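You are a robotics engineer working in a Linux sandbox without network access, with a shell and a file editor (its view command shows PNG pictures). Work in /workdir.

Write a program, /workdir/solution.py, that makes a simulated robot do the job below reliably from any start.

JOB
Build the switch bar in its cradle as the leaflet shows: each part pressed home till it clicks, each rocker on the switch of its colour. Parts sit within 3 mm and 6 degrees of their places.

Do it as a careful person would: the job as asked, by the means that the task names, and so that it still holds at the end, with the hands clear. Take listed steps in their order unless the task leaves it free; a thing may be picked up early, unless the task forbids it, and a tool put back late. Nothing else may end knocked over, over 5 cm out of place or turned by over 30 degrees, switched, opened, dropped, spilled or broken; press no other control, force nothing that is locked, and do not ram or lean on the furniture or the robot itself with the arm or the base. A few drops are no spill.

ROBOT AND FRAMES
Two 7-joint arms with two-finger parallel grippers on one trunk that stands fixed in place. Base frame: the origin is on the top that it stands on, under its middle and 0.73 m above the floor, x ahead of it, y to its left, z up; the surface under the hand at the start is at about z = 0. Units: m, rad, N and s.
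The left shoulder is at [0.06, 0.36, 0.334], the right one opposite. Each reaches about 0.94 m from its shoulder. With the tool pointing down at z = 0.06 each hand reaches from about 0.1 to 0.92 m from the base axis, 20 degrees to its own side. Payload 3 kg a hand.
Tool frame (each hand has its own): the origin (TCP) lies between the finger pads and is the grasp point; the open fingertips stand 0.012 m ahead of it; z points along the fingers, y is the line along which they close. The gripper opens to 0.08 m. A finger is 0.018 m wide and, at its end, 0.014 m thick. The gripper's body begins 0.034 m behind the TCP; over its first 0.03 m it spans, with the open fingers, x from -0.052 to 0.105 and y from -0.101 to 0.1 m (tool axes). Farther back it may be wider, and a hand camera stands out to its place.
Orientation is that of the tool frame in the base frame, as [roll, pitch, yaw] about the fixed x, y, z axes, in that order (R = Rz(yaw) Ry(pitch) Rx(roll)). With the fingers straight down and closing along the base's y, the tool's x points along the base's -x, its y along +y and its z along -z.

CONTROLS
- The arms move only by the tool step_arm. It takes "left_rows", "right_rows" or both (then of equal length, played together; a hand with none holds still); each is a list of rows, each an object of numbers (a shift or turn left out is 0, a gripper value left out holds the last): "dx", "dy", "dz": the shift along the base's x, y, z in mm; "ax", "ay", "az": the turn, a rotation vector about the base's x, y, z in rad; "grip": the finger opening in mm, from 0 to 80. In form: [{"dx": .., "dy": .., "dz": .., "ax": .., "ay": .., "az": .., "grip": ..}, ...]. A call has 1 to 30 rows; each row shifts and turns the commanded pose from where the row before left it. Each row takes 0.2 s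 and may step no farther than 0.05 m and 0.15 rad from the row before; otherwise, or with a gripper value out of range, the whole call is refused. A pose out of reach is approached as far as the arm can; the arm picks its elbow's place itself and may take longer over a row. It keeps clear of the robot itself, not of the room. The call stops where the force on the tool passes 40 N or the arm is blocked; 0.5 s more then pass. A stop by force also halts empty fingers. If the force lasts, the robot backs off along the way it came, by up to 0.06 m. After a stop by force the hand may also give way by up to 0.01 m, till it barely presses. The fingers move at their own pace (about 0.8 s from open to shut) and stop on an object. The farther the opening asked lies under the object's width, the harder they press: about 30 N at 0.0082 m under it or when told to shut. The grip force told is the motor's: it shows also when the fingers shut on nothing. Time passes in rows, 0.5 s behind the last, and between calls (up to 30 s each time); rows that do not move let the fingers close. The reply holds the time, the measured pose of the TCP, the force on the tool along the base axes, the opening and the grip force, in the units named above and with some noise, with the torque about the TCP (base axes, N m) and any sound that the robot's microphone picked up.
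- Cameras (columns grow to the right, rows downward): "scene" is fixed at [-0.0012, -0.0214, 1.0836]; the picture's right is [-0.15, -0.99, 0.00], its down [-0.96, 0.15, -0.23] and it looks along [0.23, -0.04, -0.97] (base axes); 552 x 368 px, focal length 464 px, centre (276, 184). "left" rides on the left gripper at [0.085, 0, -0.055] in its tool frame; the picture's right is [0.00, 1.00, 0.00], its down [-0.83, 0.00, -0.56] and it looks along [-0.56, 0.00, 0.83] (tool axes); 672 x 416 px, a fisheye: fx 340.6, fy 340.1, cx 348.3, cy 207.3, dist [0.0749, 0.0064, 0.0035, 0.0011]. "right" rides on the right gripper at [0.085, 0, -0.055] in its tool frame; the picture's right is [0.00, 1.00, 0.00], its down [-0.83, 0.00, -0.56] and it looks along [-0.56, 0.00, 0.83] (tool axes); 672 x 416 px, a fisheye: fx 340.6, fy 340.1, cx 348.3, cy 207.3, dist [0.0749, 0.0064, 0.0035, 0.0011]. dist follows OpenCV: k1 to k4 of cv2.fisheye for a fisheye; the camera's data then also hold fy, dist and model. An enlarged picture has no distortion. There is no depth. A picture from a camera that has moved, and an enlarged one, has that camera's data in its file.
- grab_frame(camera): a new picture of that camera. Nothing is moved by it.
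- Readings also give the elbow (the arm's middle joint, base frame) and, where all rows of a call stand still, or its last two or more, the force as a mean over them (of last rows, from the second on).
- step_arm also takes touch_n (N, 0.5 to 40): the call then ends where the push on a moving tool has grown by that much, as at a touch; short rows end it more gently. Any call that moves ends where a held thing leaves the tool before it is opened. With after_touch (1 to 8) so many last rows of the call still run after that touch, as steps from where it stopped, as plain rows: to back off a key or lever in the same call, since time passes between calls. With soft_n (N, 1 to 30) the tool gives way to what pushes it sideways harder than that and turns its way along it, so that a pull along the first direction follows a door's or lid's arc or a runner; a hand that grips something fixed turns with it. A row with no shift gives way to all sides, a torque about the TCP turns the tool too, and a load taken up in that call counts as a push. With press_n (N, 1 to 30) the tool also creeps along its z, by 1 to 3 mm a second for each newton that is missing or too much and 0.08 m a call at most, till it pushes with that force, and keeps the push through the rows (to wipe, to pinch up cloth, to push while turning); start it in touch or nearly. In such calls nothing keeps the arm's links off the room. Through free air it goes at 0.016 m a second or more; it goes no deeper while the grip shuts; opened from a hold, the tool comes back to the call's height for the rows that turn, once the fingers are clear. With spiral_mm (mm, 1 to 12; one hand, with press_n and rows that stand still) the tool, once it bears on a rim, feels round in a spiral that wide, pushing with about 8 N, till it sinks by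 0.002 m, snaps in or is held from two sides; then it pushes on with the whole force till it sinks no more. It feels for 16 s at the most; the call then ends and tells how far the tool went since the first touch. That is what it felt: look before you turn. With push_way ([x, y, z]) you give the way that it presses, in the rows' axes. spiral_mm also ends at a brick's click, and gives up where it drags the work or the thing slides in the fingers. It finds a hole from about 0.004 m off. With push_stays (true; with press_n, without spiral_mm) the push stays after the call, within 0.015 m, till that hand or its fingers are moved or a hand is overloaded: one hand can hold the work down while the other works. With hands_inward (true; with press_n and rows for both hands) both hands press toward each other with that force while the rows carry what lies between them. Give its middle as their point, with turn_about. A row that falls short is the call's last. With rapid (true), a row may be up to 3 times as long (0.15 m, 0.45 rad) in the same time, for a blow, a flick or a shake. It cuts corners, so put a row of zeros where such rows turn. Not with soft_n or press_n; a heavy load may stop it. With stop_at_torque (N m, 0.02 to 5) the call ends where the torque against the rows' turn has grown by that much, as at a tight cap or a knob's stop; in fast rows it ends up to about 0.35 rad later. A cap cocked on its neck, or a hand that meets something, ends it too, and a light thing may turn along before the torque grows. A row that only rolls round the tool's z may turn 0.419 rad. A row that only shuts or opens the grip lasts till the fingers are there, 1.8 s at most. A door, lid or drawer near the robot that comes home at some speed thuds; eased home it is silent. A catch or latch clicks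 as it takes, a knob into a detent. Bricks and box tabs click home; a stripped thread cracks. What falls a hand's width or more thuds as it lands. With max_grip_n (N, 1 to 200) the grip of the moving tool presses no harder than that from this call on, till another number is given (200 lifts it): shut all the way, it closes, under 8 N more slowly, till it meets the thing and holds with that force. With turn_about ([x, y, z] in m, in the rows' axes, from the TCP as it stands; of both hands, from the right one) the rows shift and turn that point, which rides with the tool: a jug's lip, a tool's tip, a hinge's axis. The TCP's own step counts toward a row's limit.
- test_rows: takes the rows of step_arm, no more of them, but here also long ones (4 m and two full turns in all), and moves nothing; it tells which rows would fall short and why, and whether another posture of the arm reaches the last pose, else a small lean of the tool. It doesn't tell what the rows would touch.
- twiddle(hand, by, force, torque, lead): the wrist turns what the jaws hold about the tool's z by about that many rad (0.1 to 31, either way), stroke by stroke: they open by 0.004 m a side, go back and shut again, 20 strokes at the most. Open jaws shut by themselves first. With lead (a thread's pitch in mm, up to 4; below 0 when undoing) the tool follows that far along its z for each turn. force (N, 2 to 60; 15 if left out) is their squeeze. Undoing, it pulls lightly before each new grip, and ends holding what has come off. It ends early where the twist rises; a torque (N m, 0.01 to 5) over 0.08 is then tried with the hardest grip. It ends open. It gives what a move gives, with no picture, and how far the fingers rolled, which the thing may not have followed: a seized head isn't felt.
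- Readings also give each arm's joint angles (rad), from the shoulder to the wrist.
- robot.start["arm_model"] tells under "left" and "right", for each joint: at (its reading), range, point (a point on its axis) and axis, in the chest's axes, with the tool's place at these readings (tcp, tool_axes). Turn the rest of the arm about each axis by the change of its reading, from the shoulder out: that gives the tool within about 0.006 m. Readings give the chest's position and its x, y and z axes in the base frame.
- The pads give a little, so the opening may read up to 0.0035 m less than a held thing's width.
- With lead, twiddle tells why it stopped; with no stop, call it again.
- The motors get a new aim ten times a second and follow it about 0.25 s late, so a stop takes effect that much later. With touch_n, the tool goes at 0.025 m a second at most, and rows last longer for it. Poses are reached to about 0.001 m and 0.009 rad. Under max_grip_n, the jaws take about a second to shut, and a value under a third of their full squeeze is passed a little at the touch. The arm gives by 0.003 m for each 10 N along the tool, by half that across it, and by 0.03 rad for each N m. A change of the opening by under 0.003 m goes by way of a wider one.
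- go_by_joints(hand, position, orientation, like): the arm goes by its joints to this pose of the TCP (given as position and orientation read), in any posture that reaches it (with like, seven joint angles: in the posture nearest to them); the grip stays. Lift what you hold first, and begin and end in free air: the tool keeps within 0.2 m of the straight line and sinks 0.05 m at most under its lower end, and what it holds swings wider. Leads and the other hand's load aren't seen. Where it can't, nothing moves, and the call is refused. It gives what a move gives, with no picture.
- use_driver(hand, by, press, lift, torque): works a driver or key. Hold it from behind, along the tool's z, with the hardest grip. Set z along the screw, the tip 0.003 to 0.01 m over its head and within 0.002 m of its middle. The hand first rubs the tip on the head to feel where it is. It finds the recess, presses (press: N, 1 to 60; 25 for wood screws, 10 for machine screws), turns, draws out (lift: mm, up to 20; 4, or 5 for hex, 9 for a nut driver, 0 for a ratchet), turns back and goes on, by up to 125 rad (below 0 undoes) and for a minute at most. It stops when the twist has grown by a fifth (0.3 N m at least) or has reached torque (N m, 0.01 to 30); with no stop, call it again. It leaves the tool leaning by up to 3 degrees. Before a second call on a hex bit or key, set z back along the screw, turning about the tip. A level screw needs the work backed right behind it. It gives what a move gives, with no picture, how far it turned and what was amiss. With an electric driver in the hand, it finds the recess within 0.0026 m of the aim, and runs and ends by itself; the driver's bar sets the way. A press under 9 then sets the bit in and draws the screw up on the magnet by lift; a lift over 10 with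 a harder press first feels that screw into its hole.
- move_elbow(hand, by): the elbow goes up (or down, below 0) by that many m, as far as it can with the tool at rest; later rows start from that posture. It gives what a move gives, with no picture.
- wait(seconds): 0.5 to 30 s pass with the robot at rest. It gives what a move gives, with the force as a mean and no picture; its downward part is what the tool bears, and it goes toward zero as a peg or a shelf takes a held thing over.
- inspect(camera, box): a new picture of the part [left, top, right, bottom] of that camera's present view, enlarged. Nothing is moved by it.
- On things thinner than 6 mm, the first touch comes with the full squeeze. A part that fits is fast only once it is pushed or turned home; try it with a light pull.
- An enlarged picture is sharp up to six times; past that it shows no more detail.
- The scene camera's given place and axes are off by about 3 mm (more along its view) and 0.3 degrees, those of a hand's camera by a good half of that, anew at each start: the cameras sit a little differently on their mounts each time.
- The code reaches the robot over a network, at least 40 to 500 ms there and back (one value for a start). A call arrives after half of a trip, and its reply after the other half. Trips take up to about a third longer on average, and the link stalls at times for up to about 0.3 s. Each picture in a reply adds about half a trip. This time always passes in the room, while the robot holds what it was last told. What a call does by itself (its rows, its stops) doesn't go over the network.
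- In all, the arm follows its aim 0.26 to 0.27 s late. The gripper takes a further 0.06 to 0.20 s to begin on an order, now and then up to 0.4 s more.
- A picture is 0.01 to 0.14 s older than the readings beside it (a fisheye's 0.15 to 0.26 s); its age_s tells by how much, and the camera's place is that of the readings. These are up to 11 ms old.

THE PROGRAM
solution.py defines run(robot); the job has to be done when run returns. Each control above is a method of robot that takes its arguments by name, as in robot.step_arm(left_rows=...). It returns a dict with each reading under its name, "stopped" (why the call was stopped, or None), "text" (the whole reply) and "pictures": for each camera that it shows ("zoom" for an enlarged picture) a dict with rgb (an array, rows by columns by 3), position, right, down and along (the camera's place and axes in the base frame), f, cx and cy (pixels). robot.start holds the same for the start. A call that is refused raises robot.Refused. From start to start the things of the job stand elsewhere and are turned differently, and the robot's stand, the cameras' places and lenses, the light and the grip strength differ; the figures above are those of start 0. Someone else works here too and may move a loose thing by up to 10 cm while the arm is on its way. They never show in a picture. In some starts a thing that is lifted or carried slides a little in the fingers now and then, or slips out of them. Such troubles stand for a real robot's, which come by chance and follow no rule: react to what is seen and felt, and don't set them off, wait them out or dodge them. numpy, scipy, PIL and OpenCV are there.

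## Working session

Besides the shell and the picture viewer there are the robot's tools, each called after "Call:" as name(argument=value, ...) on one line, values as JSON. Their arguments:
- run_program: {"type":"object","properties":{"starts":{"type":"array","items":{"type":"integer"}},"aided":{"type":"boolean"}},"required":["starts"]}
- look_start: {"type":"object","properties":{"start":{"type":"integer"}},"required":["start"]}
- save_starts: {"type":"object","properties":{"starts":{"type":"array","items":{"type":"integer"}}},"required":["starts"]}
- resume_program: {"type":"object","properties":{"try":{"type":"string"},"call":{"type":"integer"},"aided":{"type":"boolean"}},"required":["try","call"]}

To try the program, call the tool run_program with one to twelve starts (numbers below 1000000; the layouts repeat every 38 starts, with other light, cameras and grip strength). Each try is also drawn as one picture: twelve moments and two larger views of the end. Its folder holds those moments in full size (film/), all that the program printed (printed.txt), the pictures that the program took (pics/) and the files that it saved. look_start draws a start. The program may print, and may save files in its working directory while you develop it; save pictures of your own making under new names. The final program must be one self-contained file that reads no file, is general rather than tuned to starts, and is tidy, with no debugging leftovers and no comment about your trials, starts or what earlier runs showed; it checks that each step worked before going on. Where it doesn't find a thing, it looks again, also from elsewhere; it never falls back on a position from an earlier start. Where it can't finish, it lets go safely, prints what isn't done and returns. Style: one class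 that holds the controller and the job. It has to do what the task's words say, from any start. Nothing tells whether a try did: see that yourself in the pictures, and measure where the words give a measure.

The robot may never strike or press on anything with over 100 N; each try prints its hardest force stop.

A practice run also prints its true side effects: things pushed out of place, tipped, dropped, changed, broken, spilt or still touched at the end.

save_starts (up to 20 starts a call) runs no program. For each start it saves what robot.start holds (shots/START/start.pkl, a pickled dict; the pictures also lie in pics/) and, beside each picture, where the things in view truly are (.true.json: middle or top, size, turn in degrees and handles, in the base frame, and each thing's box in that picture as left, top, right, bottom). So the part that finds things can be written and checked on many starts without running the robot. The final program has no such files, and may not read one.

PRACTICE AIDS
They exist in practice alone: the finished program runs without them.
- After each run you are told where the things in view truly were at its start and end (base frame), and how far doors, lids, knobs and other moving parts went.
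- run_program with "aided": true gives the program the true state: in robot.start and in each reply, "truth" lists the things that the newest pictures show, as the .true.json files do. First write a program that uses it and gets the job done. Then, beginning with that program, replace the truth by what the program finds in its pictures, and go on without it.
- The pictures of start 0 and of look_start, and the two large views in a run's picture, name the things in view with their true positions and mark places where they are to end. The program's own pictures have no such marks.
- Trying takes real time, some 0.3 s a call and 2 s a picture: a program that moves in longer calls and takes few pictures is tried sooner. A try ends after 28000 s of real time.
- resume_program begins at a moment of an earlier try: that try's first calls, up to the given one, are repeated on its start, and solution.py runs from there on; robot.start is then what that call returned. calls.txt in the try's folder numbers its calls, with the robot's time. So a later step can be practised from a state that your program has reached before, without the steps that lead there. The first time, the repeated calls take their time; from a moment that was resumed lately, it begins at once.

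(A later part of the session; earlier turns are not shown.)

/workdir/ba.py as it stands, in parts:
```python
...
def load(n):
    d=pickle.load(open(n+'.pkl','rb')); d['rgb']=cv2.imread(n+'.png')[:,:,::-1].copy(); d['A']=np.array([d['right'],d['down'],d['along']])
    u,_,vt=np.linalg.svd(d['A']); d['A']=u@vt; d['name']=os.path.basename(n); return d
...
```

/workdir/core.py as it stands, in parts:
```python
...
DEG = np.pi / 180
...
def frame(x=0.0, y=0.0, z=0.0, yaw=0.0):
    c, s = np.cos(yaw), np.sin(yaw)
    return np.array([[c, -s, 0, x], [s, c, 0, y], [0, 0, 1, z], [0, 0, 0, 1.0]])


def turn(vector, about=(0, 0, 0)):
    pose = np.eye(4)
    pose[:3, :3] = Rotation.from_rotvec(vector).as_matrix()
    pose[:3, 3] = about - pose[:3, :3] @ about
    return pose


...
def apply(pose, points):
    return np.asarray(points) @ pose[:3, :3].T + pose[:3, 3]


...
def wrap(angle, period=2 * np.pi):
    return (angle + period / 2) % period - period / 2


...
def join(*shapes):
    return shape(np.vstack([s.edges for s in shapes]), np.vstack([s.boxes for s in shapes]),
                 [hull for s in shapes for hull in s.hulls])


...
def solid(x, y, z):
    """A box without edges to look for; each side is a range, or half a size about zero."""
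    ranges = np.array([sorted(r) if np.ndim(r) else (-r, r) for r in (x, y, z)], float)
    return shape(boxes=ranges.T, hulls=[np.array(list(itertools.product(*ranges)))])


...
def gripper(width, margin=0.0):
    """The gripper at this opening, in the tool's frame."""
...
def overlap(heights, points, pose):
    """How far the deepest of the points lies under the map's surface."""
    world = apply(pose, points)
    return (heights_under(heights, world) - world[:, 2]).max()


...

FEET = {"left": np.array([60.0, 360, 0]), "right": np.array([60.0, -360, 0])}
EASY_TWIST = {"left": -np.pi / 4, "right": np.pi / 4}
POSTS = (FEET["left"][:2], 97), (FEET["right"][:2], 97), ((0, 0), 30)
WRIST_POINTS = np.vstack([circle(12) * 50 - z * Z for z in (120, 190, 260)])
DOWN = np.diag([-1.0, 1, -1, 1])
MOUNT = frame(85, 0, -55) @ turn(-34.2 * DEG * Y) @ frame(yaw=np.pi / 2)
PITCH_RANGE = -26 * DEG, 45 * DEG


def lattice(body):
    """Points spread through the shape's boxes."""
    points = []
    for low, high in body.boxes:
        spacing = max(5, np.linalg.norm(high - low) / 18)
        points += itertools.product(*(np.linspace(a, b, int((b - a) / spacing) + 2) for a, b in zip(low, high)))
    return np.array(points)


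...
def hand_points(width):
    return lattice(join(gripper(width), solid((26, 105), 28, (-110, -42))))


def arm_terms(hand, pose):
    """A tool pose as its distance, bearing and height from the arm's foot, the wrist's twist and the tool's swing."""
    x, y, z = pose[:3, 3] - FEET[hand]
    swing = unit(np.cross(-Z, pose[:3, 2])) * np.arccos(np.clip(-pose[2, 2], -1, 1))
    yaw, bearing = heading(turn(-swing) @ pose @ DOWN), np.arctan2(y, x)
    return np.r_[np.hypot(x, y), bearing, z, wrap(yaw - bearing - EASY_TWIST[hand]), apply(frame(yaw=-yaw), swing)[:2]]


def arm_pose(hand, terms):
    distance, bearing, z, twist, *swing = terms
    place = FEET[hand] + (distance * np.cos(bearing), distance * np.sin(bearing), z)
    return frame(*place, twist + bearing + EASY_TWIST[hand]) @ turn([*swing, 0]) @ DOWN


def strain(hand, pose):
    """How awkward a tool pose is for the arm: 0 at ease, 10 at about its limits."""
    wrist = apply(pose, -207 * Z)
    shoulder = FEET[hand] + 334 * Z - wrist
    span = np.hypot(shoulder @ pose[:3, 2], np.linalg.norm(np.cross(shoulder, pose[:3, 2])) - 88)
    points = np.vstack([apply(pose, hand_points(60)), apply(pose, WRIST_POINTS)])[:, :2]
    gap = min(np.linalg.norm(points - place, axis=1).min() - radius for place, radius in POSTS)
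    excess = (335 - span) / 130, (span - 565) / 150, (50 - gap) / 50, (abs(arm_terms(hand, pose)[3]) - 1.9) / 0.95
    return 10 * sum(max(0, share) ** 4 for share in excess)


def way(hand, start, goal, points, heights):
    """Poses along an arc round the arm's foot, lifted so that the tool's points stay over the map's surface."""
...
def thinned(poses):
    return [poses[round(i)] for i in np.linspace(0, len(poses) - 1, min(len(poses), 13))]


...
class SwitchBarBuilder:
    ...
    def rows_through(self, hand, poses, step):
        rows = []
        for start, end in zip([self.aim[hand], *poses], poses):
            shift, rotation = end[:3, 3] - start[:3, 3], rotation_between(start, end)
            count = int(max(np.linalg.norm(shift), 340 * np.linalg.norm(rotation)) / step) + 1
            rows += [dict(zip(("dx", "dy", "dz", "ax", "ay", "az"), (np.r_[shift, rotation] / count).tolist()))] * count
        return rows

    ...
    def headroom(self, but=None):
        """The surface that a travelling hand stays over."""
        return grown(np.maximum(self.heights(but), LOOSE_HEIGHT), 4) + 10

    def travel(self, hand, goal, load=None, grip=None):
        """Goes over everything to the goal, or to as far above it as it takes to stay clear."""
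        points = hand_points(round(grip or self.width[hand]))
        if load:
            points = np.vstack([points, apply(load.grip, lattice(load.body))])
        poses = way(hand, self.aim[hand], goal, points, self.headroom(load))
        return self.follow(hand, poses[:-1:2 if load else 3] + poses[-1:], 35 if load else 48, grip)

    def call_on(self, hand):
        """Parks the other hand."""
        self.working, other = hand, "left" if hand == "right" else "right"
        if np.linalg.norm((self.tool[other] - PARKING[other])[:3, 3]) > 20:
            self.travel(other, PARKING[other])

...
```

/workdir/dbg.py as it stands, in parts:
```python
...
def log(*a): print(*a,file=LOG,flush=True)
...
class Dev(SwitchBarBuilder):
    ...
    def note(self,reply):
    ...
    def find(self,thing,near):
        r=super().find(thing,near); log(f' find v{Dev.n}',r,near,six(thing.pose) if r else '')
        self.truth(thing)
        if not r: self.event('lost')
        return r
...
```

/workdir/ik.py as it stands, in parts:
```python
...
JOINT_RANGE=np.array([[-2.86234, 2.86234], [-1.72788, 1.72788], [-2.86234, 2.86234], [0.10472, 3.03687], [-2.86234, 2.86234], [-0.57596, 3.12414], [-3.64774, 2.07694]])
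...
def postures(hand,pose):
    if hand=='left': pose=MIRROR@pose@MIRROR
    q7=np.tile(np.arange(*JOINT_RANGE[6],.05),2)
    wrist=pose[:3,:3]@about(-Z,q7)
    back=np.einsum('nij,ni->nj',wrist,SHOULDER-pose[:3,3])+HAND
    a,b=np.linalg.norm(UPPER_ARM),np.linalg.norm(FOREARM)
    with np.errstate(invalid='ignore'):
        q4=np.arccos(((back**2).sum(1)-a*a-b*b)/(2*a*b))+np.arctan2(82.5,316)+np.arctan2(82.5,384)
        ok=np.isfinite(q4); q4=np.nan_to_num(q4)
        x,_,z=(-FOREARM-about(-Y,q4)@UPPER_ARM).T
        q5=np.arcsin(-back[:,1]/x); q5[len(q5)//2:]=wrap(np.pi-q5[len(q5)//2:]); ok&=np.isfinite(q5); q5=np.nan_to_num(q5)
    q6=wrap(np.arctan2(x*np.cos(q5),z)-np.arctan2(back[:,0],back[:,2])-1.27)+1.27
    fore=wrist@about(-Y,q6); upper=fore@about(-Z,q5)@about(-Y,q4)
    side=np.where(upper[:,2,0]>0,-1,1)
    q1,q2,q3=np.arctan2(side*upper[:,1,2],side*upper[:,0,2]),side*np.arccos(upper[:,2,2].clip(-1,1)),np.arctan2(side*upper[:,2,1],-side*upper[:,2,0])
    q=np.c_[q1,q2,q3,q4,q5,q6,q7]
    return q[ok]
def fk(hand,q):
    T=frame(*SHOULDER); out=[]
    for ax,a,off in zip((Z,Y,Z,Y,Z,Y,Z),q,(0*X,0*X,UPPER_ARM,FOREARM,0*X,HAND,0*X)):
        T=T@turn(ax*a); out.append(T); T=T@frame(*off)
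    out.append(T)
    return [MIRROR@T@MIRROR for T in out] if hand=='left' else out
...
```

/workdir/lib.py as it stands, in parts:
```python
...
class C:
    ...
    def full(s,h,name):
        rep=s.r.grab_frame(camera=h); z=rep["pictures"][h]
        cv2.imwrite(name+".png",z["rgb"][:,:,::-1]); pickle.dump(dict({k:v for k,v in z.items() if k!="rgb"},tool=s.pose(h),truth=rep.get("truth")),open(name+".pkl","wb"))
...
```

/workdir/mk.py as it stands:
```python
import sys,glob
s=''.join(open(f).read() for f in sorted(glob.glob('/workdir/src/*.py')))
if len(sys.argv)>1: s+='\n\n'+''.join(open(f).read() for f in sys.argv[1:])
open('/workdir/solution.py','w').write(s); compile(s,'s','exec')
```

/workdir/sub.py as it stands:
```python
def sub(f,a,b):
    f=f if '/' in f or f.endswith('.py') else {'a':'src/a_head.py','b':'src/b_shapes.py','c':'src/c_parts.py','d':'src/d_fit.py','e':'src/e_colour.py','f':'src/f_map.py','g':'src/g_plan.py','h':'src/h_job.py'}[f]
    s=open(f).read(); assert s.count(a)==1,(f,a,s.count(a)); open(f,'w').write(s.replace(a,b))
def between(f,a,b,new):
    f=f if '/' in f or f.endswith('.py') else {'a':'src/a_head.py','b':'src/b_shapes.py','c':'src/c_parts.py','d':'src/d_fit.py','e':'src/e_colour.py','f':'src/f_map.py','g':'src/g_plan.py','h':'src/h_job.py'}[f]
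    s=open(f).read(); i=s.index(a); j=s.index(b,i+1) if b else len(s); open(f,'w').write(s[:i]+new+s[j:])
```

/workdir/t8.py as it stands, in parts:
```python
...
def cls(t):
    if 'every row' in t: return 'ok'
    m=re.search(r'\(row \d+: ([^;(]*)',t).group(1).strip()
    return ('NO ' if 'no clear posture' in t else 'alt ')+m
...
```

```bash
cd /workdir; export OMP_NUM_THREADS=1 OPENBLAS_NUM_THREADS=1; sed -i "s/back=np.einsum('nij,ni->nj',wrist,SHOULDER-pose\[:3,3\])+HAND/back=(SHOULDER-pose[:3,3])@wrist+HAND/" ik.py; python ik.py | tail -22; python - <<'E'
from t8 import *
import collections
print(collections.Counter(r.cls for r in rows).most_common(30)); print(len(rows))
for k in ('NO would','alt would'):
    print([r.t for r in rows if r.cls.startswith(k[:3])][:2])
E
```

```text
 [ 0.08  0.82  0.5   2.08 -3.04 -0.59 -2.25]
 [-0.12  0.93  0.78  2.09  2.83 -0.61 -1.85]
 [-0.29  1.1   1.03  2.15  2.39 -0.7  -1.45]
 [-0.51  1.57  1.31  2.24  1.85 -1.08 -1.05]
 [ 2.4   2.15 -1.28  2.63  2.31  2.42  0.4 ]
 [ 2.62  2.5  -1.05  2.68  2.88  2.61  0.8 ]
 [ 2.97  2.71 -0.64  2.68 -2.84  2.6   1.2 ]
 [-2.27  2.78  0.4   2.63 -2.27  2.39  1.6 ]]
100 1.0800249583553523e-12
[[-1.64 -1.88  1.56  0.99 -1.31  4.37 -3.15]
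 [-1.9  -2.25  0.55  0.89 -0.23  4.12 -2.75]
 [-2.3  -2.28 -0.4   0.92  0.66  4.17 -2.35]
 [ 1.73  0.89 -0.77  1.89  0.88  1.26 -0.05]
 [ 0.93  0.67  0.09  1.94  0.22  0.98  0.35]
 [ 0.31  0.87  0.73  1.94 -0.38  1.02  0.75]
 [-0.1   1.5   1.28  1.86 -1.11  1.46  1.15]
 [ 1.09  1.34 -0.23  0.9  -2.68 -1.4  -2.85]
 [ 0.72  1.42  0.67  0.9   2.71 -1.4  -2.45]
 [-1.03 -2.17  1.39  1.86  2.05  2.38 -0.15]
 [-1.29 -2.63  0.97  1.94  2.77  2.67  0.25]
 [-1.84 -2.81  0.38  1.94 -2.91  2.69  0.65]
 [-2.9  -2.72 -0.78  1.89 -2.26  2.5   1.05]]
[('ok', 515), ("NO the arm would meet the robot's body", 343), ('NO the arm would meet the other arm', 90), ('NO the arm is stretched', 75), ("alt the arm would meet the robot's body", 66), ('NO joint 2, 4 at its end', 51), ('alt joint 2, 4 at its end', 39), ('alt joint 4 at its end', 25), ('alt joint 4, 7 at its end', 13), ('alt the arm would meet the other arm', 9), ('NO joint 4 at its end', 4), ('NO joint 4, 7 at its end', 3), ('NO joint 5 at its end', 3), ('alt joint 2, 4, 7 at its end', 2), ('NO joint 4, 5 at its end', 1), ('alt joint 5 at its end', 1), ('alt joint 2, 5 at its end', 1)]
1241
["left hand would fall short: row 7, 8, 9, 10, 11, 12, 13, 14 (row 7: the arm would meet the robot's body; short by 0.018 m and 0.157 rad; no clear posture reaches the last pose from here; it does with the tool turned by [0.471, 0.244, 0.0] rad about the base axes)", "left hand would fall short: row 7, 8, 9, 10, 11, 12, 13, 14 (row 7: the arm would meet the robot's body; short by 0.03 m and 0.227 rad; no clear posture reaches the last pose from here; it does with the tool turned by [0.506, 0.157, 0.0] rad about the base axes)"]
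['right hand would fall short: row 10, 11, 12, 13, 14 (row 10: joint 2, 4 at its end (1 is at the shoulder); short by 0.035 m and 0.297 rad; another posture of the arm reaches the last pose)', 'right hand would fall short: row 10, 11, 12, 13, 14 (row 10: joint 2, 4 at its end (1 is at the shoulder); short by 0.012 m and 0.087 rad; another posture of the arm reaches the last pose)']
```

```bash
cd /workdir; export OMP_NUM_THREADS=1 OPENBLAS_NUM_THREADS=1; cat > t12.py <<'E'
from t8 import rows
from ik import *
import time
HP=hand_points(80)
def pts(hand,q):
    F=fk(hand,q); E=F[3]; W=F[5]
    return np.array([apply(F[2],(0,0,130)),apply(F[2],(20,0,230)),E[:3,3],apply(E,(-60,0,110)),apply(E,(-82,0,200)),apply(E,(-82,0,290)),W[:3,3],apply(W,(-88,0,-20)),apply(W,(-88,0,60))])
out=[]
for r in rows:
    q=postures(r.h,r.P); m=np.minimum(q-JOINT_RANGE[:,0],JOINT_RANGE[:,1]-q).min(1); q=q[m>0]; m=m[m>0]
    other='left' if r.h=='right' else 'right'
    w=apply(r.P,HP); C=[FEET[r.h][:2],FEET[other][:2],np.zeros(2)]
    hg=[np.linalg.norm(w[:,:2]-c,axis=1).min() for c in C]
    P=np.array([pts(r.h,x) for x in q]).reshape(-1,9,3)
    out.append(dict(ok=not r.cls.startswith('NO'),cls=r.cls,reg=r.reg,q=q,m=m,hg=hg,P=P,D=np.stack([np.linalg.norm(P[...,:2]-c,axis=-1) for c in C],-1)))
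pickle.dump(out,open('v/reachfit.pkl','wb'))
E
time python t12.py; cat > t13.py <<'E'
import pickle,numpy as np
O=pickle.load(open('v/reachfit.pkl','rb'))
print('no ik',sum(len(o['q'])==0 for o in O),'of those ok',sum(len(o['q'])==0 and o['ok'] for o in O))
O=[o for o in O if len(o['q'])]; y=np.array([o['ok'] for o in O])
names='hand_own hand_other hand_mast fore_own wrist_own ax7_own link_other wrist_other ax7_other upper_mast elbow_mast fore_mast wrist_mast ax7_mast'.split()
def feats(o):
    D=o['D']; n=len(D)
    return np.c_[np.tile(o['hg'],(n,1)),D[:,4:6,0].min(1),D[:,6,0],D[:,7:,0].min(1),D[:,:6,1].min(1),D[:,6,1],D[:,7:,1].min(1),D[:,:2,2].min(1),D[:,2,2],D[:,3:6,2].min(1),D[:,6,2],D[:,7:,2].min(1)]
F=[feats(o)[o['P'][:,2,2]>200] for o in O]; idx=np.concatenate([[i]*len(f) for i,f in enumerate(F)]).astype(int); F=np.vstack(F)
def marg(t):
    m=np.full(len(O),-99.); np.maximum.at(m,idx,(F-t).min(1)); return m
def loss(t): return np.log1p(np.exp(-np.clip(marg(t),-25,25)*(2*y-1)/5)).sum()
t=np.array([97,97,30,120,130,130,130,140,130,80,100,80,100,80.])
for it in range(5):
    for k in range(len(t)):
        c=[t[k]+d for d in (0,-3,3,-8,8,-20,20)]; t[k]=min(c,key=lambda v:loss(np.r_[t[:k],v,t[k+1:]]))
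print(dict(zip(names,t.tolist()))); m=marg(t)
for a,b in zip((-100,-20,-10,-5,0,5,10,20),(-20,-10,-5,0,5,10,20,1e9)): k=(m>=a)&(m<b); print(a,b,k.sum(),y[k].mean().round(2))
for o,mm in zip(O,m):
    if mm>12 and not o['ok']: print(o['reg'],o['cls'],round(mm),np.round(o['hg']),o['m'].max().round(2))
E
python t13.py
```

```text
no ik 106 of those ok 2
{'hand_own': 94.0, 'hand_other': 92.0, 'hand_mast': 24.0, 'fore_own': 120.0, 'wrist_own': 130.0, 'ax7_own': 133.0, 'link_other': 130.0, 'wrist_other': 200.0, 'ax7_other': 133.0, 'upper_mast': 80.0, 'elbow_mast': 100.0, 'fore_mast': 114.0, 'wrist_mast': 117.0, 'ax7_mast': 60.0}
-100 -20 293 0.0
-20 -10 86 0.06
-10 -5 35 0.31
-5 0 53 0.38
0 5 45 0.58
5 10 40 0.82
10 20 94 0.93
20 1000000000.0 489 1.0
mast NO joint 4, 5 at its end 16 [187. 381.  52.] 0.28
mast NO the arm would meet the robot's body 12 [156. 391.  36.] 0.17
own NO joint 4, 7 at its end 35 [135. 418.  59.] 0.25
own NO joint 4, 7 at its end 26 [120. 424.  72.] 0.12
mast NO the arm would meet the robot's body 14 [342. 159.  38.] 0.96
other NO the arm would meet the robot's body 16 [357. 199.  40.] 0.7/workdir/ik.py:17: RuntimeWarning: divide by zero encountered in divide
  q5=np.arcsin(-back[:,1]/x); q5[len(q5)//2:]=wrap(np.pi-q5[len(q5)//2:]); ok&=np.isfinite(q5); q5=np.nan_to_num(q5)

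real	0m22.004s
user	0m21.857s
sys	0m0.140s
```

```bash
cd /workdir; export OMP_NUM_THREADS=1 OPENBLAS_NUM_THREADS=1; cat > ed1.py <<'E'
from sub import *
between('g','FEET = ','def lattice','''FEET = {"left": np.array([60.0, 360, 0]), "right": np.array([60.0, -360, 0])}
EASY_TWIST = {"left": -np.pi / 4, "right": np.pi / 4}
MIRROR = {"left": np.diag([1.0, -1, 1, 1]), "right": np.eye(4)}
SHOULDER, UPPER_ARM, FOREARM, HAND = np.array([[60, -360, 334], [82.5, 0, 316], [-82.5, 0, 384], [-88, 0, 207]])
JOINT_LOW = np.array([-2.86, -1.73, -2.86, 0.10, -2.86, -0.58, -3.65])
JOINT_HIGH = np.array([2.86, 1.73, 2.86, 3.04, 2.86, 3.12, 2.08])
POSTS = np.array([[60, -360], [60, 360], [0, 0]])
# How far the hand, the wrist's two joints, the forearm's two ends and the elbow stay from each foot and the mast.
POST_ROOM = np.array([[97, 97, 30], [135, 135, 65], [130, 170, 117], [120, 130, 114], [0, 130, 114], [0, 130, 100]])
FAR_LIMIT = 640
DOWN = np.diag([-1.0, 1, -1, 1])
MOUNT = frame(85, 0, -55) @ turn(-34.2 * DEG * Y) @ frame(yaw=np.pi / 2)
PITCH_RANGE = -26 * DEG, 45 * DEG


''')
sub('g','''    return lattice(join(gripper(width), solid((26, 105), 28, (-110, -42))))
''','''    return lattice(join(gripper(width), solid((26, 105), 28, (-110, -42)), solid(42, 42, (-260, -110))))
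''')
between('g','def strain','def way','''def turns(axis, angles):
    return Rotation.from_rotvec(np.outer(angles, axis)).as_matrix()


def postures(pose):
    """The right arm's postures for a tool pose: their joint angles, points on their links, and the elbow's axis."""
    q7 = wrap(arm_terms("right", pose)[3] * -1 + np.arange(-60, 60) * 0.05, 2 * np.pi) - EASY_TWIST["right"]
    wrist = pose[:3, :3] @ turns(-Z, q7)
    back = (SHOULDER - pose[:3, 3]) @ wrist + HAND
    upper, lower = np.linalg.norm(UPPER_ARM), np.linalg.norm(FOREARM)
    bend = ((back ** 2).sum(1) - upper ** 2 - lower ** 2) / (2 * upper * lower)
    q4 = np.arccos(bend.clip(-1, 0.999)) + np.arcsin(UPPER_ARM[0] / upper) - np.arcsin(FOREARM[0] / lower)
    x, _, z = (-FOREARM - turns(-Y, q4) @ UPPER_ARM).T
    q5 = np.arcsin(np.clip(-back[:, 1] / x, -1, 1))
    q6 = wrap(np.arctan2(x * np.cos(q5), z) - np.arctan2(back[:, 0], back[:, 2]) - 1) + 1
    forearm = wrist @ turns(-Y, q6) @ turns(-Z, q5)
    arm = forearm @ turns(-Y, q4)
    side = np.where(arm[:, 0, 0] * arm[:, 0, 2] + arm[:, 1, 0] * arm[:, 1, 2] < 0, -1, 1) * np.sign(arm[:, 2, 2])
    joints = np.c_[np.arctan2(side * arm[:, 1, 2], side * arm[:, 0, 2]), side * np.arccos(arm[:, 2, 2].clip(-1, 1)),
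                   np.arctan2(side * arm[:, 2, 1], -side * arm[:, 2, 0]), q4, q5, q6, q7]
    elbow, joint = SHOULDER + arm @ UPPER_ARM, pose[:3, 3] - wrist @ HAND
    links = np.stack([joint + wrist[..., 0] * HAND[0], joint, joint - 110 * forearm[..., 2],
                      joint - 260 * forearm[..., 2], elbow], 1)
    exact = (np.abs(bend) < 0.999) & (np.abs(back[:, 1]) < np.abs(x))
    return joints[exact], links[exact], arm[exact, :, 1]


def easiest_posture(hand, pose):
    """How awkward a tool pose is for the arm (0 at ease, 10 at about its limits), and the joint angles for it."""
    pose = MIRROR[hand] @ pose @ MIRROR[hand]
    joints, links, axis = postures(pose)
    if not len(joints):
        return 1e3, None
    body = np.linalg.norm(apply(pose, hand_points(60))[:, None, :2] - POSTS, axis=2).min(0) - POST_ROOM[0]
    gap = np.minimum((np.linalg.norm(links[:, :, None, :2] - POSTS, axis=3) - POST_ROOM[1:]).min((1, 2)), body.min())
    play = np.minimum(joints - JOINT_LOW, JOINT_HIGH - joints)
    excess = np.c_[1 - gap / 50, 1.1 - play / [0.9, 0.4, 0.9, 0.45, 0.9, 0.4, 0.9], (1.8 - joints[:, 3]) / 1.15,
                   (links[:, 0, 0] - FAR_LIMIT) / 80 + 1]
    costs = 10 * (excess.clip(0) ** 4).sum(1) + 8 * axis[:, 2] ** 2 + 1e3 * (play.min(1) < 0)
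    return costs.min(), joints[costs.argmin()]


def strain(hand, pose):
    return easiest_posture(hand, pose)[0]


''')
E
python ed1.py; cat > t14.py <<'E'
from t8 import *
from ik import fk
import time
t=time.time(); S=[easiest_posture(r.h,r.P) for r in rows]; print((time.time()-t)/len(rows)); print(len(hand_points(60)))
print(max(np.abs(fk(r.h,q)[-1]-r.P).max() for r,(s,q) in zip(rows,S) if q is not None))
S=np.array([s for s,_ in S]); ok=np.array([r.cls=='ok' for r in rows]); alt=np.array([r.cls[:2]!='NO' for r in rows])
for a,b in zip((0,1,3,6,10,15,25,50),(1,3,6,10,15,25,50,1e9)): m=(S>=a)&(S<b); print(a,b,m.sum(),ok[m].mean().round(2),alt[m].mean().round(2))
for h in FEET:
  for r in (200,250,330,450,600,750):
    print(h,r,*easiest_posture(h,arm_pose(h,[r,.3,20,.5,0,0])))
E
python t14.py
```

```text
0.0030288909540168705
6053
6.821210263296962e-13
0 1 213 1.0 1.0
1 3 87 0.95 1.0
3 6 94 0.86 0.97
6 10 71 0.7 0.92
10 15 54 0.39 0.8
15 25 80 0.34 0.68
25 50 85 0.15 0.31
50 1000000000.0 557 0.05 0.17
left 200 1048.7572251604413 [-1.06  0.51  0.95  3.12  0.98 -0.49 -1.09]
left 250 6.515332846792347 [-0.89  0.44  0.84  2.93  1.31 -0.33 -1.39]
left 330 0.6205732891955114 [ 0.35  0.36 -0.38  2.76  1.2   0.14 -1.19]
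left 450 2.853268191061698e-33 [-0.3   0.43  0.    2.52 -0.    0.2  -0.29]
left 600 7.010182293087959 [-0.3   0.67  0.    1.99 -0.    0.48 -0.29]
left 750 537.0907269427616 [-0.3   1.07 -0.    1.21  0.    0.86 -0.29]
right 200 1044.441389974819 [-0.46  0.51  0.95  3.12  0.98 -0.49 -2.09]
right 250 6.5137511327984265 [-0.29  0.44  0.84  2.93  1.31 -0.33 -2.39]
right 330 0.6205732891955114 [ 0.95  0.36 -0.38  2.76  1.2   0.14 -2.19]
right 450 3.08227511543941e-33 [ 0.3   0.43 -0.    2.52  0.    0.2  -1.29]
right 600 7.010182293087959 [ 0.3   0.67 -0.    1.99  0.    0.48 -1.29]
right 750 537.0907269427616 [ 0.3   1.07 -0.    1.21  0.    0.86 -1.29]
```

```bash
cd /workdir; cat > e3.py <<'E'
def run(robot):
    j=Dev(robot); j.limit=1e9; rng=np.random.default_rng()
    j.clutter[:]=40; j.clutter[540+120:]=270; j.clutter[450+120:,300+700:]=270
    np.set_printoptions(precision=2)
    for h in FEET:
        j.call_on(h); s=1 if h=='left' else -1
        for k in range(45):
            while True:
                T=frame(rng.uniform(100,480),s*rng.uniform(-150,450),70,rng.uniform(-np.pi,np.pi))@turn(Y*DEG*rng.choice([0,0,0,0,-16,16,-26,26,45]))@DOWN
                if k%2: T=frame(320+rng.normal()*20,rng.normal()*40,70,rng.choice([1,-1])*np.pi/2+rng.normal()*.2)@DOWN
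                c,q=easiest_posture(h,T)
                if c<8 and overlap(j.headroom(),hand_points(60),T)<10: break
            poses=way(h,j.aim[h],T,hand_points(60),j.headroom())
            txt=robot.test_rows(**{h+'_rows':j.rows_through(h,thinned(poses),np.inf)})['text']; ok='every row' in txt; t0=j.t
            if ok: r=j.travel(h,T)
            else:
                try:
                    U=frame(z=60)@T; j.note(robot.go_by_joints(hand=h,position=(U[:3,3]/1000).tolist(),orientation=Rotation.from_matrix(U[:3,:3]).as_euler('xyz').tolist(),like=q.tolist())); j.aim[h]=j.tool[h]; r='J'
                except robot.Refused as e: r=str(e)[:80]
            log(h[0],r,'c%.0f'%c,arm_terms(h,T)[[0,3,4,5]],np.array(j.reply[h+'_joint angles']),q,'elb %.0f'%(j.reply[h+'_elbow'][2]*1000),'%.0fs'%(j.t-t0),'' if ok else txt[txt.find('('):][:70])
E
python mk.py dbg.py e3.py
```

```text
(no output)
```

Call:
run_program(starts=[0], aided=true)

```text
start 0: the program ran to its end; ended at 476 s after 199 calls; force stops 0; side effects: none; picture: runs/030_start0/film.png
truly, at the start (base frame, m): grey back box middle [0.393, 0.032, 0.013], turned -80.0 degrees; red terminal strip middle [0.37, -0.211, 0.008], turned -70.0 degrees; blue terminal strip middle [0.191, -0.174, 0.008], turned 65.0 degrees; black grid middle [0.487, 0.084, 0.015], turned -90.0 degrees; black pilot module middle [0.224, -0.02, 0.014], turned 85.0 degrees; red switch module middle [0.254, 0.177, 0.013], turned 136.0 degrees; blue switch module middle [0.182, -0.078, 0.013], turned 119.0 degrees; grey dimmer module middle [0.214, 0.031, 0.014], turned 85.0 degrees; white outlet module middle [0.282, 0.128, 0.011], turned -100.0 degrees; white outlet module middle [0.369, 0.183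, 0.011], turned -178.0 degrees; white face plate middle [0.488, -0.136, 0.015], turned -90.0 degrees; orange lens middle [0.438, -0.274, 0.007], turned 105.0 degrees; red rocker middle [0.189, -0.254, 0.006], turned 51.0 degrees; blue rocker middle [0.4, -0.293, 0.006], turned 4.0 degrees; cream dimmer knob middle [0.246, -0.413, 0.008], turned 60.0 degrees; switch bar leaflet middle [0.636, -0.06, 0.133], turned -90.0 degrees
truly, at the end (base frame, m): grey back box middle [0.393, 0.032, 0.013], turned -80.0 degrees; red terminal strip middle [0.37, -0.211, 0.008], turned -70.0 degrees; blue terminal strip middle [0.191, -0.174, 0.008], turned 65.0 degrees; black grid middle [0.487, 0.084, 0.015], turned -90.0 degrees; black pilot module middle [0.224, -0.02, 0.014], turned 85.0 degrees; red switch module middle [0.254, 0.177, 0.013], turned 136.0 degrees; blue switch module middle [0.182, -0.078, 0.013], turned 119.0 degrees; grey dimmer module middle [0.214, 0.031, 0.014], turned 85.0 degrees; white outlet module middle [0.282, 0.128, 0.011], turned -100.0 degrees; white outlet module middle [0.369, 0.183, 0.011], turned -178.0 degrees; white face plate middle [0.488, -0.136, 0.015], turned -90.0 degrees; orange lens middle [0.438, -0.274, 0.007], turned 105.0 degrees; red rocker middle [0.189, -0.254, 0.006], turned 51.0 degrees; blue rocker middle [0.4, -0.293, 0.006], turned 4.0 degrees; cream dimmer knob middle [0.246, -0.413, 0.008], turned 60.0 degrees; frame rest middle [0.488, -0.026, 0.005], turned -90.0 degrees
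```

```bash
cd /workdir; grep -v '^   !' runs/030_start0/log.txt | tr -s ' ' | cut -c1-230 | head -60
```

```text
l True c0 [492.34 -2.12 0. 0. ] [ 0.7 0.43 0.56 2.39 -0.54 0.44 -2.52] [ 1.15 0.35 0.15 2.41 -0.14 0.38 -2.8 ] elb 592 8s 
l True c2 [403.76 3.06 0. 0. ] [ 1.51 0.24 -0.55 2.68 0.46 0.28 1.95] [ 2.01 0.41 -0.97 2.63 0.91 0.43 1.63] elb 623 10s 
l True c0 [385.07 -0.31 0. 0. ] [ 0.72 0.16 -0.04 2.76 0.03 0.22 -1.11] [ 1.41 0.21 -0.62 2.74 0.49 0.26 -1.44] elb 632 6s 
l True c0 [450.31 0.32 0. 0. ] [ 1. 0.27 -0.01 2.56 0.02 0.31 -0.48] [ 1. 0.27 -0. 2.55 0. 0.32 -0.46] elb 617 2s 
l True c8 [214.9 -2.2 0. -0.45] [ 0.11 -0.06 0.55 2.98 0.15 0.67 -3.14] [-1.17 0.6 1.47 2.93 -0.85 0.91 -2.44] elb 655 5s 
l True c1 [455.39 -2.71 0. 0. ] [ 0.33 0.36 0.56 2.51 -0.52 0.38 -3.12] [ 0.21 0.38 0.67 2.5 -0.63 0.41 -3.04] elb 606 4s 
l True c0 [516.98 -0.02 0. -0.28] [ 0.89 0.43 0.45 2.44 0.24 0.15 -1.13] [ 0.85 0.43 0.49 2.44 0.15 0.14 -1.06] elb 592 5s 
l True c2 [417.42 -3.05 0. 0. ] [ 0.12 0.28 0.6 2.64 -0.51 0.31 -3.47] [-0.37 0.49 1.02 2.58 -0.99 0.5 -3.13] elb 622 5s 
l True c0 [499.33 0.57 -0. -0.28] [ 0.94 0.37 0.15 2.52 0.48 -0.02 -0.65] [ 1.15 0.37 0. 2.47 0.88 0.03 -0.97] elb 600 7s 
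l True c0 [467.96 0.05 0. 0. ] [ 1.1 0.31 -0.12 2.49 0.1 0.35 -0.81] [ 0.97 0.3 -0. 2.5 0. 0.34 -0.74] elb 609 2s 
l True c0 [491.17 0.74 -0. 0.45] [ 1.32 0.51 -0.2 2.06 0.09 1.03 -0.1 ] [ 1.17 0.5 -0.05 2.06 0.01 1.03 -0.05] elb 572 2s 
l True c2 [456.29 -2.98 0. 0. ] [ 0.35 0.34 0.53 2.51 -0.49 0.37 -3.42] [-0.11 0.53 0.94 2.46 -0.93 0.54 -3.12] elb 606 7s 
l True c1 [445.77 -2.89 0. 0.45] [-0.01 0.42 0.38 2.69 -0.68 -0.3 -3.32] [ 0.21 0.41 0.12 2.64 -0.96 -0.36 -3.03] elb 595 3s 
l True c1 [484.75 -2.83 0. 0. ] [ 0.33 0.42 0.62 2.41 -0.6 0.45 -3.18] [ 0.22 0.47 0.73 2.4 -0.71 0.49 -3.11] elb 596 2s 
l True c0 [393.79 0.34 0. 0. ] [ 0.91 0.18 0.16 2.73 -0.13 0.24 -0.35] [ 1.53 0.19 -0.36 2.73 0.28 0.25 -0.64] elb 632 6s 
l True c0 [438. 0.22 0. 0. ] [ 0.8 0.25 0.07 2.59 -0.06 0.3 -0.53] [ 0.88 0.25 0. 2.59 -0. 0.3 -0.57] elb 620 2s 
l True c0 [474.44 -1.02 0. 0. ] [ 0.68 0.35 0.4 2.46 -0.35 0.39 -1.55] [ 1.13 0.32 0. 2.47 -0. 0.35 -1.81] elb 605 4s 
l True c0 [469.87 0.06 0. 0. ] [ 0.76 0.31 0.1 2.49 -0.09 0.34 -0.67] [ 0.87 0.31 -0. 2.49 0. 0.35 -0.73] elb 606 3s 
l True c0 [381.49 -2.95 -0. 0.28] [ 0.31 0.31 0.46 2.73 -1.28 -0.1 -2.83] [0.87 0.21 0.41 2.69 1.5 0.04 1.2 ] elb 614 6s 
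l True c1 [349.95 0.3 0. 0. ] [ 0.58 0.1 0.25 2.86 -0.13 0.18 -0.39] [-0.42 0.29 1.07 2.8 -0.92 0.32 0.17] elb 640 7s 
l True c1 [375.34 0.7 0. 0. ] [ 0.75 0.15 0.22 2.79 -0.16 0.21 0.03] [ 0.07 0.23 0.78 2.75 -0.63 0.27 0.37] elb 637 2s 
l True c0 [435.36 -0.08 0. 0. ] [ 0.55 0.26 0.32 2.59 -0.26 0.31 -0.68] [ 0.92 0.25 0. 2.6 -0. 0.29 -0.87] elb 622 2s 
l True c6 [292.92 0.56 0. 0. ] [ 0.45 0.01 0.19 3.03 0. 0.1 -0.23] [-1.07 0.39 1.36 2.92 -1.24 0.4 0.62] elb 649 3s 
l True c2 [469.07 -2.92 0. 0. ] [ 0.18 0.43 0.71 2.44 -0.68 0.45 -3.22] [ 0. 0.51 0.87 2.43 -0.85 0.52 -3.11] elb 596 8s 
l True c0 [566.29 -0.6 0. -0.45] [ 0.38 0.61 0.63 2.17 0.24 0.46 -1.78] [ 0.96 0.51 0.07 2.12 0.79 0.61 -2.13] elb 553 5s 
l True c0 [482.92 0.07 0. 0. ] [ 0.91 0.33 0.01 2.45 0. 0.36 -0.72] [ 0.92 0.33 0. 2.45 -0. 0.37 -0.71] elb 602 3s 
l True c3 [557. -3.05 -0. 0.79] [-0.17 1.01 0.87 1.92 -2.88 -0.17 -1.55] [ 0.02 0.82 0.52 2.24 -1.22 -0.38 -3.14] elb 458 6s 
l True c0 [480.34 -0.05 0. 0. ] [-0.07 0.64 0.98 2.37 -1. 0.63 -0.14] [ 1.01 0.33 -0. 2.45 0. 0.36 -0.83] elb 560 6s 
l True c0 [389.54 0.45 0. 0. ] [-0.52 0.31 0.88 2.69 -0.79 0.34 0.23] [-0.11 0.2 0.53 2.73 -0.42 0.26 -0.03] elb 618 4s 
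l True c0 [453.5 0.08 0. 0. ] [-0.19 0.55 0.96 2.47 -0.95 0.55 -0.04] [ 0.9 0.28 -0. 2.54 0. 0.32 -0.71] elb 578 3s 
l True c0 [466.76 0.12 0. 0.79] [ 0.51 0.81 0.81 1.92 -0.82 1.57 0.02] [ 1.18 0.59 0.07 1.97 -0.41 1.33 -0.27] elb 512 2s 
l True c0 [455.46 0.3 0. 0. ] [-0.09 0.55 0.96 2.46 -0.94 0.55 0.17] [ 1. 0.28 0. 2.54 -0. 0.32 -0.48] elb 582 3s 
l True c1 [363.95 -2.38 0. 0. ] [-0.95 0.65 1.25 2.71 -1.29 0.63 -2.28] [-0.54 0.25 0.93 2.77 -0.77 0.29 -2.61] elb 574 5s 
l True c1 [480. -2.86 0. 0. ] [-0.34 0.91 1.19 2.34 -1.25 0.88 -2.83] [ 0.04 0.5 0.8 2.4 -0.78 0.51 -3.1 ] elb 502 3s 
l True c0 [501.96 1.86 0. 0. ] [ 0.57 0.51 0.71 2.34 -0.7 0.51 1.56] [ 1.11 0.38 0.22 2.38 -0.21 0.4 1.22] elb 581 9s 
l True c0 [472.14 0.27 0. 0. ] [ 0. 0.56 0.92 2.41 -0.92 0.56 0.12] [ 1.03 0.31 0. 2.48 -0. 0.35 -0.51] elb 575 3s 
l True c0 [477.47 2.04 0. 0. ] [ 0.34 0.41 0.6 2.44 -0.58 0.43 1.67] [ 1.12 0.32 -0.08 2.46 0.07 0.36 1.21] elb 596 4s 
l True c3 [448.75 -3.08 0. 0. ] [-0.41 0.89 1.22 2.44 -1.3 0.85 -3.02] [-0.2 0.57 1.01 2.48 -1.01 0.57 -3.16] elb 511 10s 
l True c1 [493.21 -2.69 -0. 0.45] [-0.69 0.94 1.07 2.4 -1.91 0.43 -2.26] [ 0.43 0.44 0.03 2.55 -0.75 -0.32 -2.93] elb 487 3s 
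l True c0 [465.2 0.35 0. 0. ] [-0.35 0.98 1.24 2.38 -1.33 0.94 0.41] [ 1. 0.3 0. 2.5 -0. 0.34 -0.43] elb 488 6s 
l True c0 [390.42 2.05 0. 0. ] [-0.58 0.56 1.16 2.64 -1.15 0.56 2.07] [ 1.33 0.19 -0.45 2.73 0.35 0.25 1.02] elb 586 4s 
l True c4 [476.2 -3.13 0. 0. ] [-0.46 1.13 1.29 2.34 -1.42 1.07 -3.05] [-0.2 0.65 1.01 2.38 -1.02 0.64 -3.22] elb 446 10s 
l True c7 [502.3 2.96 0. 0. ] [ 1.45 0.37 -0.15 2.37 0.13 0.4 2.08] [ 0.11 0.82 1.1 2.28 -1.15 0.8 -3.36] elb 598 11s 
l True c3 [388.31 3.1 0. 0. ] [ 1.66 0.23 -0.63 2.73 0.55 0.27 1.91] [ 2.09 0.37 -0.99 2.68 0.91 0.4 1.67] elb 628 2s 
l True c3 [319.93 0.98 0. 0. ] [ 1.16 0.06 -0.41 2.95 0.19 0.14 0.06] [-0.87 0.38 1.26 2.85 -1.15 0.39 0.99] elb 644 4s 
r True c0 [341.13 -0.79 -0. 0.28] [ 0.29 0.12 0.05 2.72 -0.01 0.58 0.01] [ 0.32 0.13 0.02 2.72 -0. 0.57 0.01] elb 638 4s 
r True c0 [413.99 -0.06 0. 0. ] [ 0.47 0.23 0.35 2.66 -0.28 0.28 -0.53] [ 0.88 0.21 -0. 2.67 0. 0.26 -0.72] elb 624 4s 
r True c0 [441.86 -1.22 -0. 0.28] [0.61 0.33 0.19 2.4 0.08 0.68 0.33] [0.74 0.32 0.07 2.4 0.14 0.68 0.29] elb 607 3s 
r True c2 [462.96 2.93 0. 0. ] [ 0.04 0.48 0.83 2.45 -0.81 0.49 -3.14] [ 0. 0.5 0.87 2.45 -0.85 0.51 -3.12] elb 585 8s 
r True c1 [513.12 -2.61 0. 0. ] [ 1.12 0.4 -0.21 2.33 0.2 0.43 1.68] [ 1.45 0.45 -0.51 2.32 0.5 0.47 1.47] elb 591 11s 
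r True c1 [476.37 2.83 0. 0. ] [ 0.05 0.49 0.8 2.42 -0.79 0.5 -3.06] [ 0.06 0.49 0.8 2.41 -0.78 0.5 -3.06] elb 584 10s 
r True c3 [317.55 1.11 0. 0. ] [ 0.21 0.08 0.74 2.95 -0.37 0.14 -1.64] [-0.51 0.37 1.27 2.86 -1.15 0.39 -1.1 ] elb 644 4s 
r True c2 [497.52 2.92 0. 0. ] [ 0.02 0.54 0.79 2.34 -0.79 0.55 -3.15] [ 0.02 0.54 0.8 2.34 -0.79 0.54 -3.16] elb 573 4s 
r True c5 [421.72 2.75 0. 0.45] [ 0.06 0.57 0.84 2.5 -2.23 0.09 -1.81] [ 1. 0.36 0.01 2.78 -0.65 -0.45 -3.14] elb 569 3s 
r True c0 [450.21 -0.37 0. 0. ] [-0.06 0.44 0.81 2.5 -0.78 0.46 0.15] [ 0.87 0.27 0. 2.55 -0. 0.32 -0.41] elb 596 7s 
r J c4 [375.55 -2.82 0. -0.45] [-0.13 0.32 1.44 2.58 -0.84 1.02 -3.47] [ 0.16 0.51 1.11 2.54 -1.08 1.02 -3.3 ] elb 631 6s (row 13: the arm would meet the robot's body; short by 0.006 m and 0.0
r J c0 [449.55 -0.15 0. 0. ] [ 1.05 0.1 -0.08 2.57 0.02 0.47 -0.65] [ 0.96 0.27 0. 2.56 -0. 0.32 -0.63] elb 642 5s (row 4: joint 7 at its end (1 is at the shoulder); short by 0.006 m an
r True c0 [392.02 -2.74 0. 0.79] [ 0.87 0.24 -0.27 2.63 1.5 0.84 0.38] [0.13 0.26 0.46 2.64 1.4 0.67 0.4 ] elb 621 6s 
r True c4 [465.28 -3.12 0. 0. ] [ 1.54 0.36 -0.55 2.48 0.51 0.39 1.97] [ 1.89 0.51 -0.87 2.44 0.85 0.51 1.73] elb 605 3s 
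r True c3 [605.12 2.94 0. 0. ] [ 0.35 0.68 0.59 1.97 -0.6 0.67 -3.34] [ 0.19 0.78 0.77 1.95 -0.79 0.75 -3.23] elb 539 11s 
```

```bash
cd /workdir; cat t5.py t4.py t2.py; ls shots | wc -l; ls runs | head -60 | tr '\n' ' '
```

```text
from t4 import *
import time
for s in map(int,sys.argv[1:]):
    V,c,P=scene(s); H=clutter_map(V,[(t.body,t.pose) for t in P+[c]]); o=[]; t0=time.time()
    for t in P:
        G=np.maximum(H,height_map([(u.body,u.pose) for u in P+[c] if u is not t])); maps=[grown(G,r) for r in (1,3,8)]
        best=[]
        for g in grasps(t,t.pose):
            cr=crowding(maps,g.opening,g.tool)
            for h in FEET:
                st=strain(h,g.tool)
                if g.fitting:
                    for seat in twins(t,c.pose@t.seat):
                        T=seat@inverse(g.grip); body=hand_points(10); body=body[body[:,2]<-33]
                        best.append((g.cost+cr+st+strain(h,T)+6*max(0,overlap(maps[1],body,T)),'D',h[0],round(cr),round(st),round(g.pitch/DEG),g.opening))
                best.append((g.cost+cr+st+15,'R',h[0],round(cr),round(st),round(g.pitch/DEG),g.opening))
        b=min(best)
        if b[0]>6: o.append(f'{t.name} {b[0]:.0f} {b[1]}{b[2]} c{b[3]} s{b[4]} p{b[5]} o{b[6]}')
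        t.pose=c.pose@t.seat
    print(s,' | '.join(o),flush=True)
from dev import *
from t2 import views
def scene(s):
    V=views(s); A=pickle.load(open(f'v/sight{s}.pkl','rb')); P=leaflet_parts(); c=cradle_part(); c.pose=A['cradle'][0][1]
    if np.sin(heading(c.pose))>0: c.pose=c.pose@frame(yaw=np.pi)
    M=sorted([(sc,i,p) for i,t in enumerate(P) for sc,p in A[t.name.replace('second','first')]],key=lambda m:-m[0])
    for sc,i,p in M:
        if P[i].pose is None and not any(o.pose is not None and np.linalg.norm(o.pose[:2,3]-p[:2,3])<15 for o in P): P[i].pose=p
    return V,c,P
if __name__=='__main__':
    ims=[]
    for s in map(int,sys.argv[1:]):
        V,c,P=scene(s); K=[(t.body,t.pose) for t in P+[c]]; H=clutter_map(V,K); G=height_map(K)
        im=cv2.applyColorMap(np.clip(H**.5*15,0,255).astype(np.uint8),cv2.COLORMAP_VIRIDIS)[:,:,::-1].copy(); im[G>0]=(255,255,255)
        im=cv2.resize(im[::-1,::-1][:,100:1350],None,fx=.3,fy=.3,interpolation=cv2.INTER_AREA); cv2.putText(im,str(s),(5,15),0,.5,(255,0,0)); ims.append(im)
    save(ims,5)
from dev import *
import time,lay
NAMES={'back box':'grey back box','red strip':'red terminal strip','blue strip':'blue terminal strip','grid':'black grid','pilot':'black pilot module','red switch':'red switch module','blue switch':'blue switch module','dimmer':'grey dimmer module','first outlet':'white outlet module','second outlet':'white outlet module','face plate':'white face plate','lens':'orange lens','red rocker':'red rocker','blue rocker':'blue rocker','knob':'cream dimmer knob'}
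def views(s):
    D=glob.glob(f'runs/0*_start{s}')[0]; V=[loadv(f'{D}/s{i}') for i in range(6)]
    for W in (V[:4],V[4:]):
        c=colour_cast(W)
        for v in W: v.maps=colour_maps(v,c)
    return V
if __name__=='__main__':
  cv2.setNumThreads(1)
  for s in map(int,sys.argv[1:]):
    t0=time.time(); V=views(s); L=lay.layout(s-38); o=[]; mn=1;worst=0;ALL={}
    C=sightings(V,cradle_part(),[frame()],4); ALL['cradle']=C
    for t in leaflet_parts():
        if t.name=='second outlet': continue
        S=sightings(V,t,[frame(z=10 if t.kind in('grid','plate') else 0)],14 if t.kind=='module' and t.colour=='plain' else 6); ALL[t.name]=S
        T=[x for x in L if x['name']==NAMES[t.name]]
        err=lambda p,x:(np.linalg.norm(p[:2,3]-np.array(x['centre'][:2])*1000),abs(wrap(heading(p)-x['yaw']*DEG,t.period))/DEG if t.period else 0)
        good=[max([(sc,)+err(p,x) for sc,p in S if err(p,x)[0]<8]+[(0,0,0)]) for x in T]
        bad=max([(sc,tuple(p[:2,3].round())) for sc,p in S if min(err(p,x)[0] for x in T)>=8]+[(0,())])
        g=min(good); mn=min(mn,g[0]); worst=max(worst,g[1])
        if g[0]<.4 or bad[0]>g[0]-.05 or g[1]>6 or g[2]>4: o.append(f'{t.name} {np.array(g)} bad {bad[0]:.2f}{np.array(bad[1])}')
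    pickle.dump(ALL,open(f'v/sight{s}.pkl','wb'))
    c=C[0][1]; b=max([sc for sc,p in C if np.linalg.norm(p[:2,3]-c[:2,3])>8]+[0])
    print(s,f'{time.time()-t0:.0f}s cr {C[0][0]:.2f}/{b:.2f} {c[0,3]:.0f},{c[1,3]:.0f},{heading(c)/DEG:.0f} min {mn:.2f} err {worst:.1f}',' | '.join(o),flush=True)
40
002_start1 004_start0 005_start0 006_start0 007_start0 008_start0 009_start38 009_start39 010_start40 010_start41 010_start42 010_start43 010_start44 010_start45 010_start46 010_start47 010_start48 010_start49 010_start50 010_start51 011_start52 011_start53 011_start54 011_start55 011_start56 011_start57 011_start58 011_start59 011_start60 011_start61 011_start62 011_start63 012_start64 012_start65 012_start66 012_start67 012_start68 012_start69 012_start70 012_start71 012_start72 012_start73 012_start74 012_start75 013_start0 014_start0 015_start0 016_start0 017_start0 018_start0 019_start0 020_start0 020_start49 021_start0 022_start0 023_start0 024_start0 025_start1 025_start2 025_start3 
```

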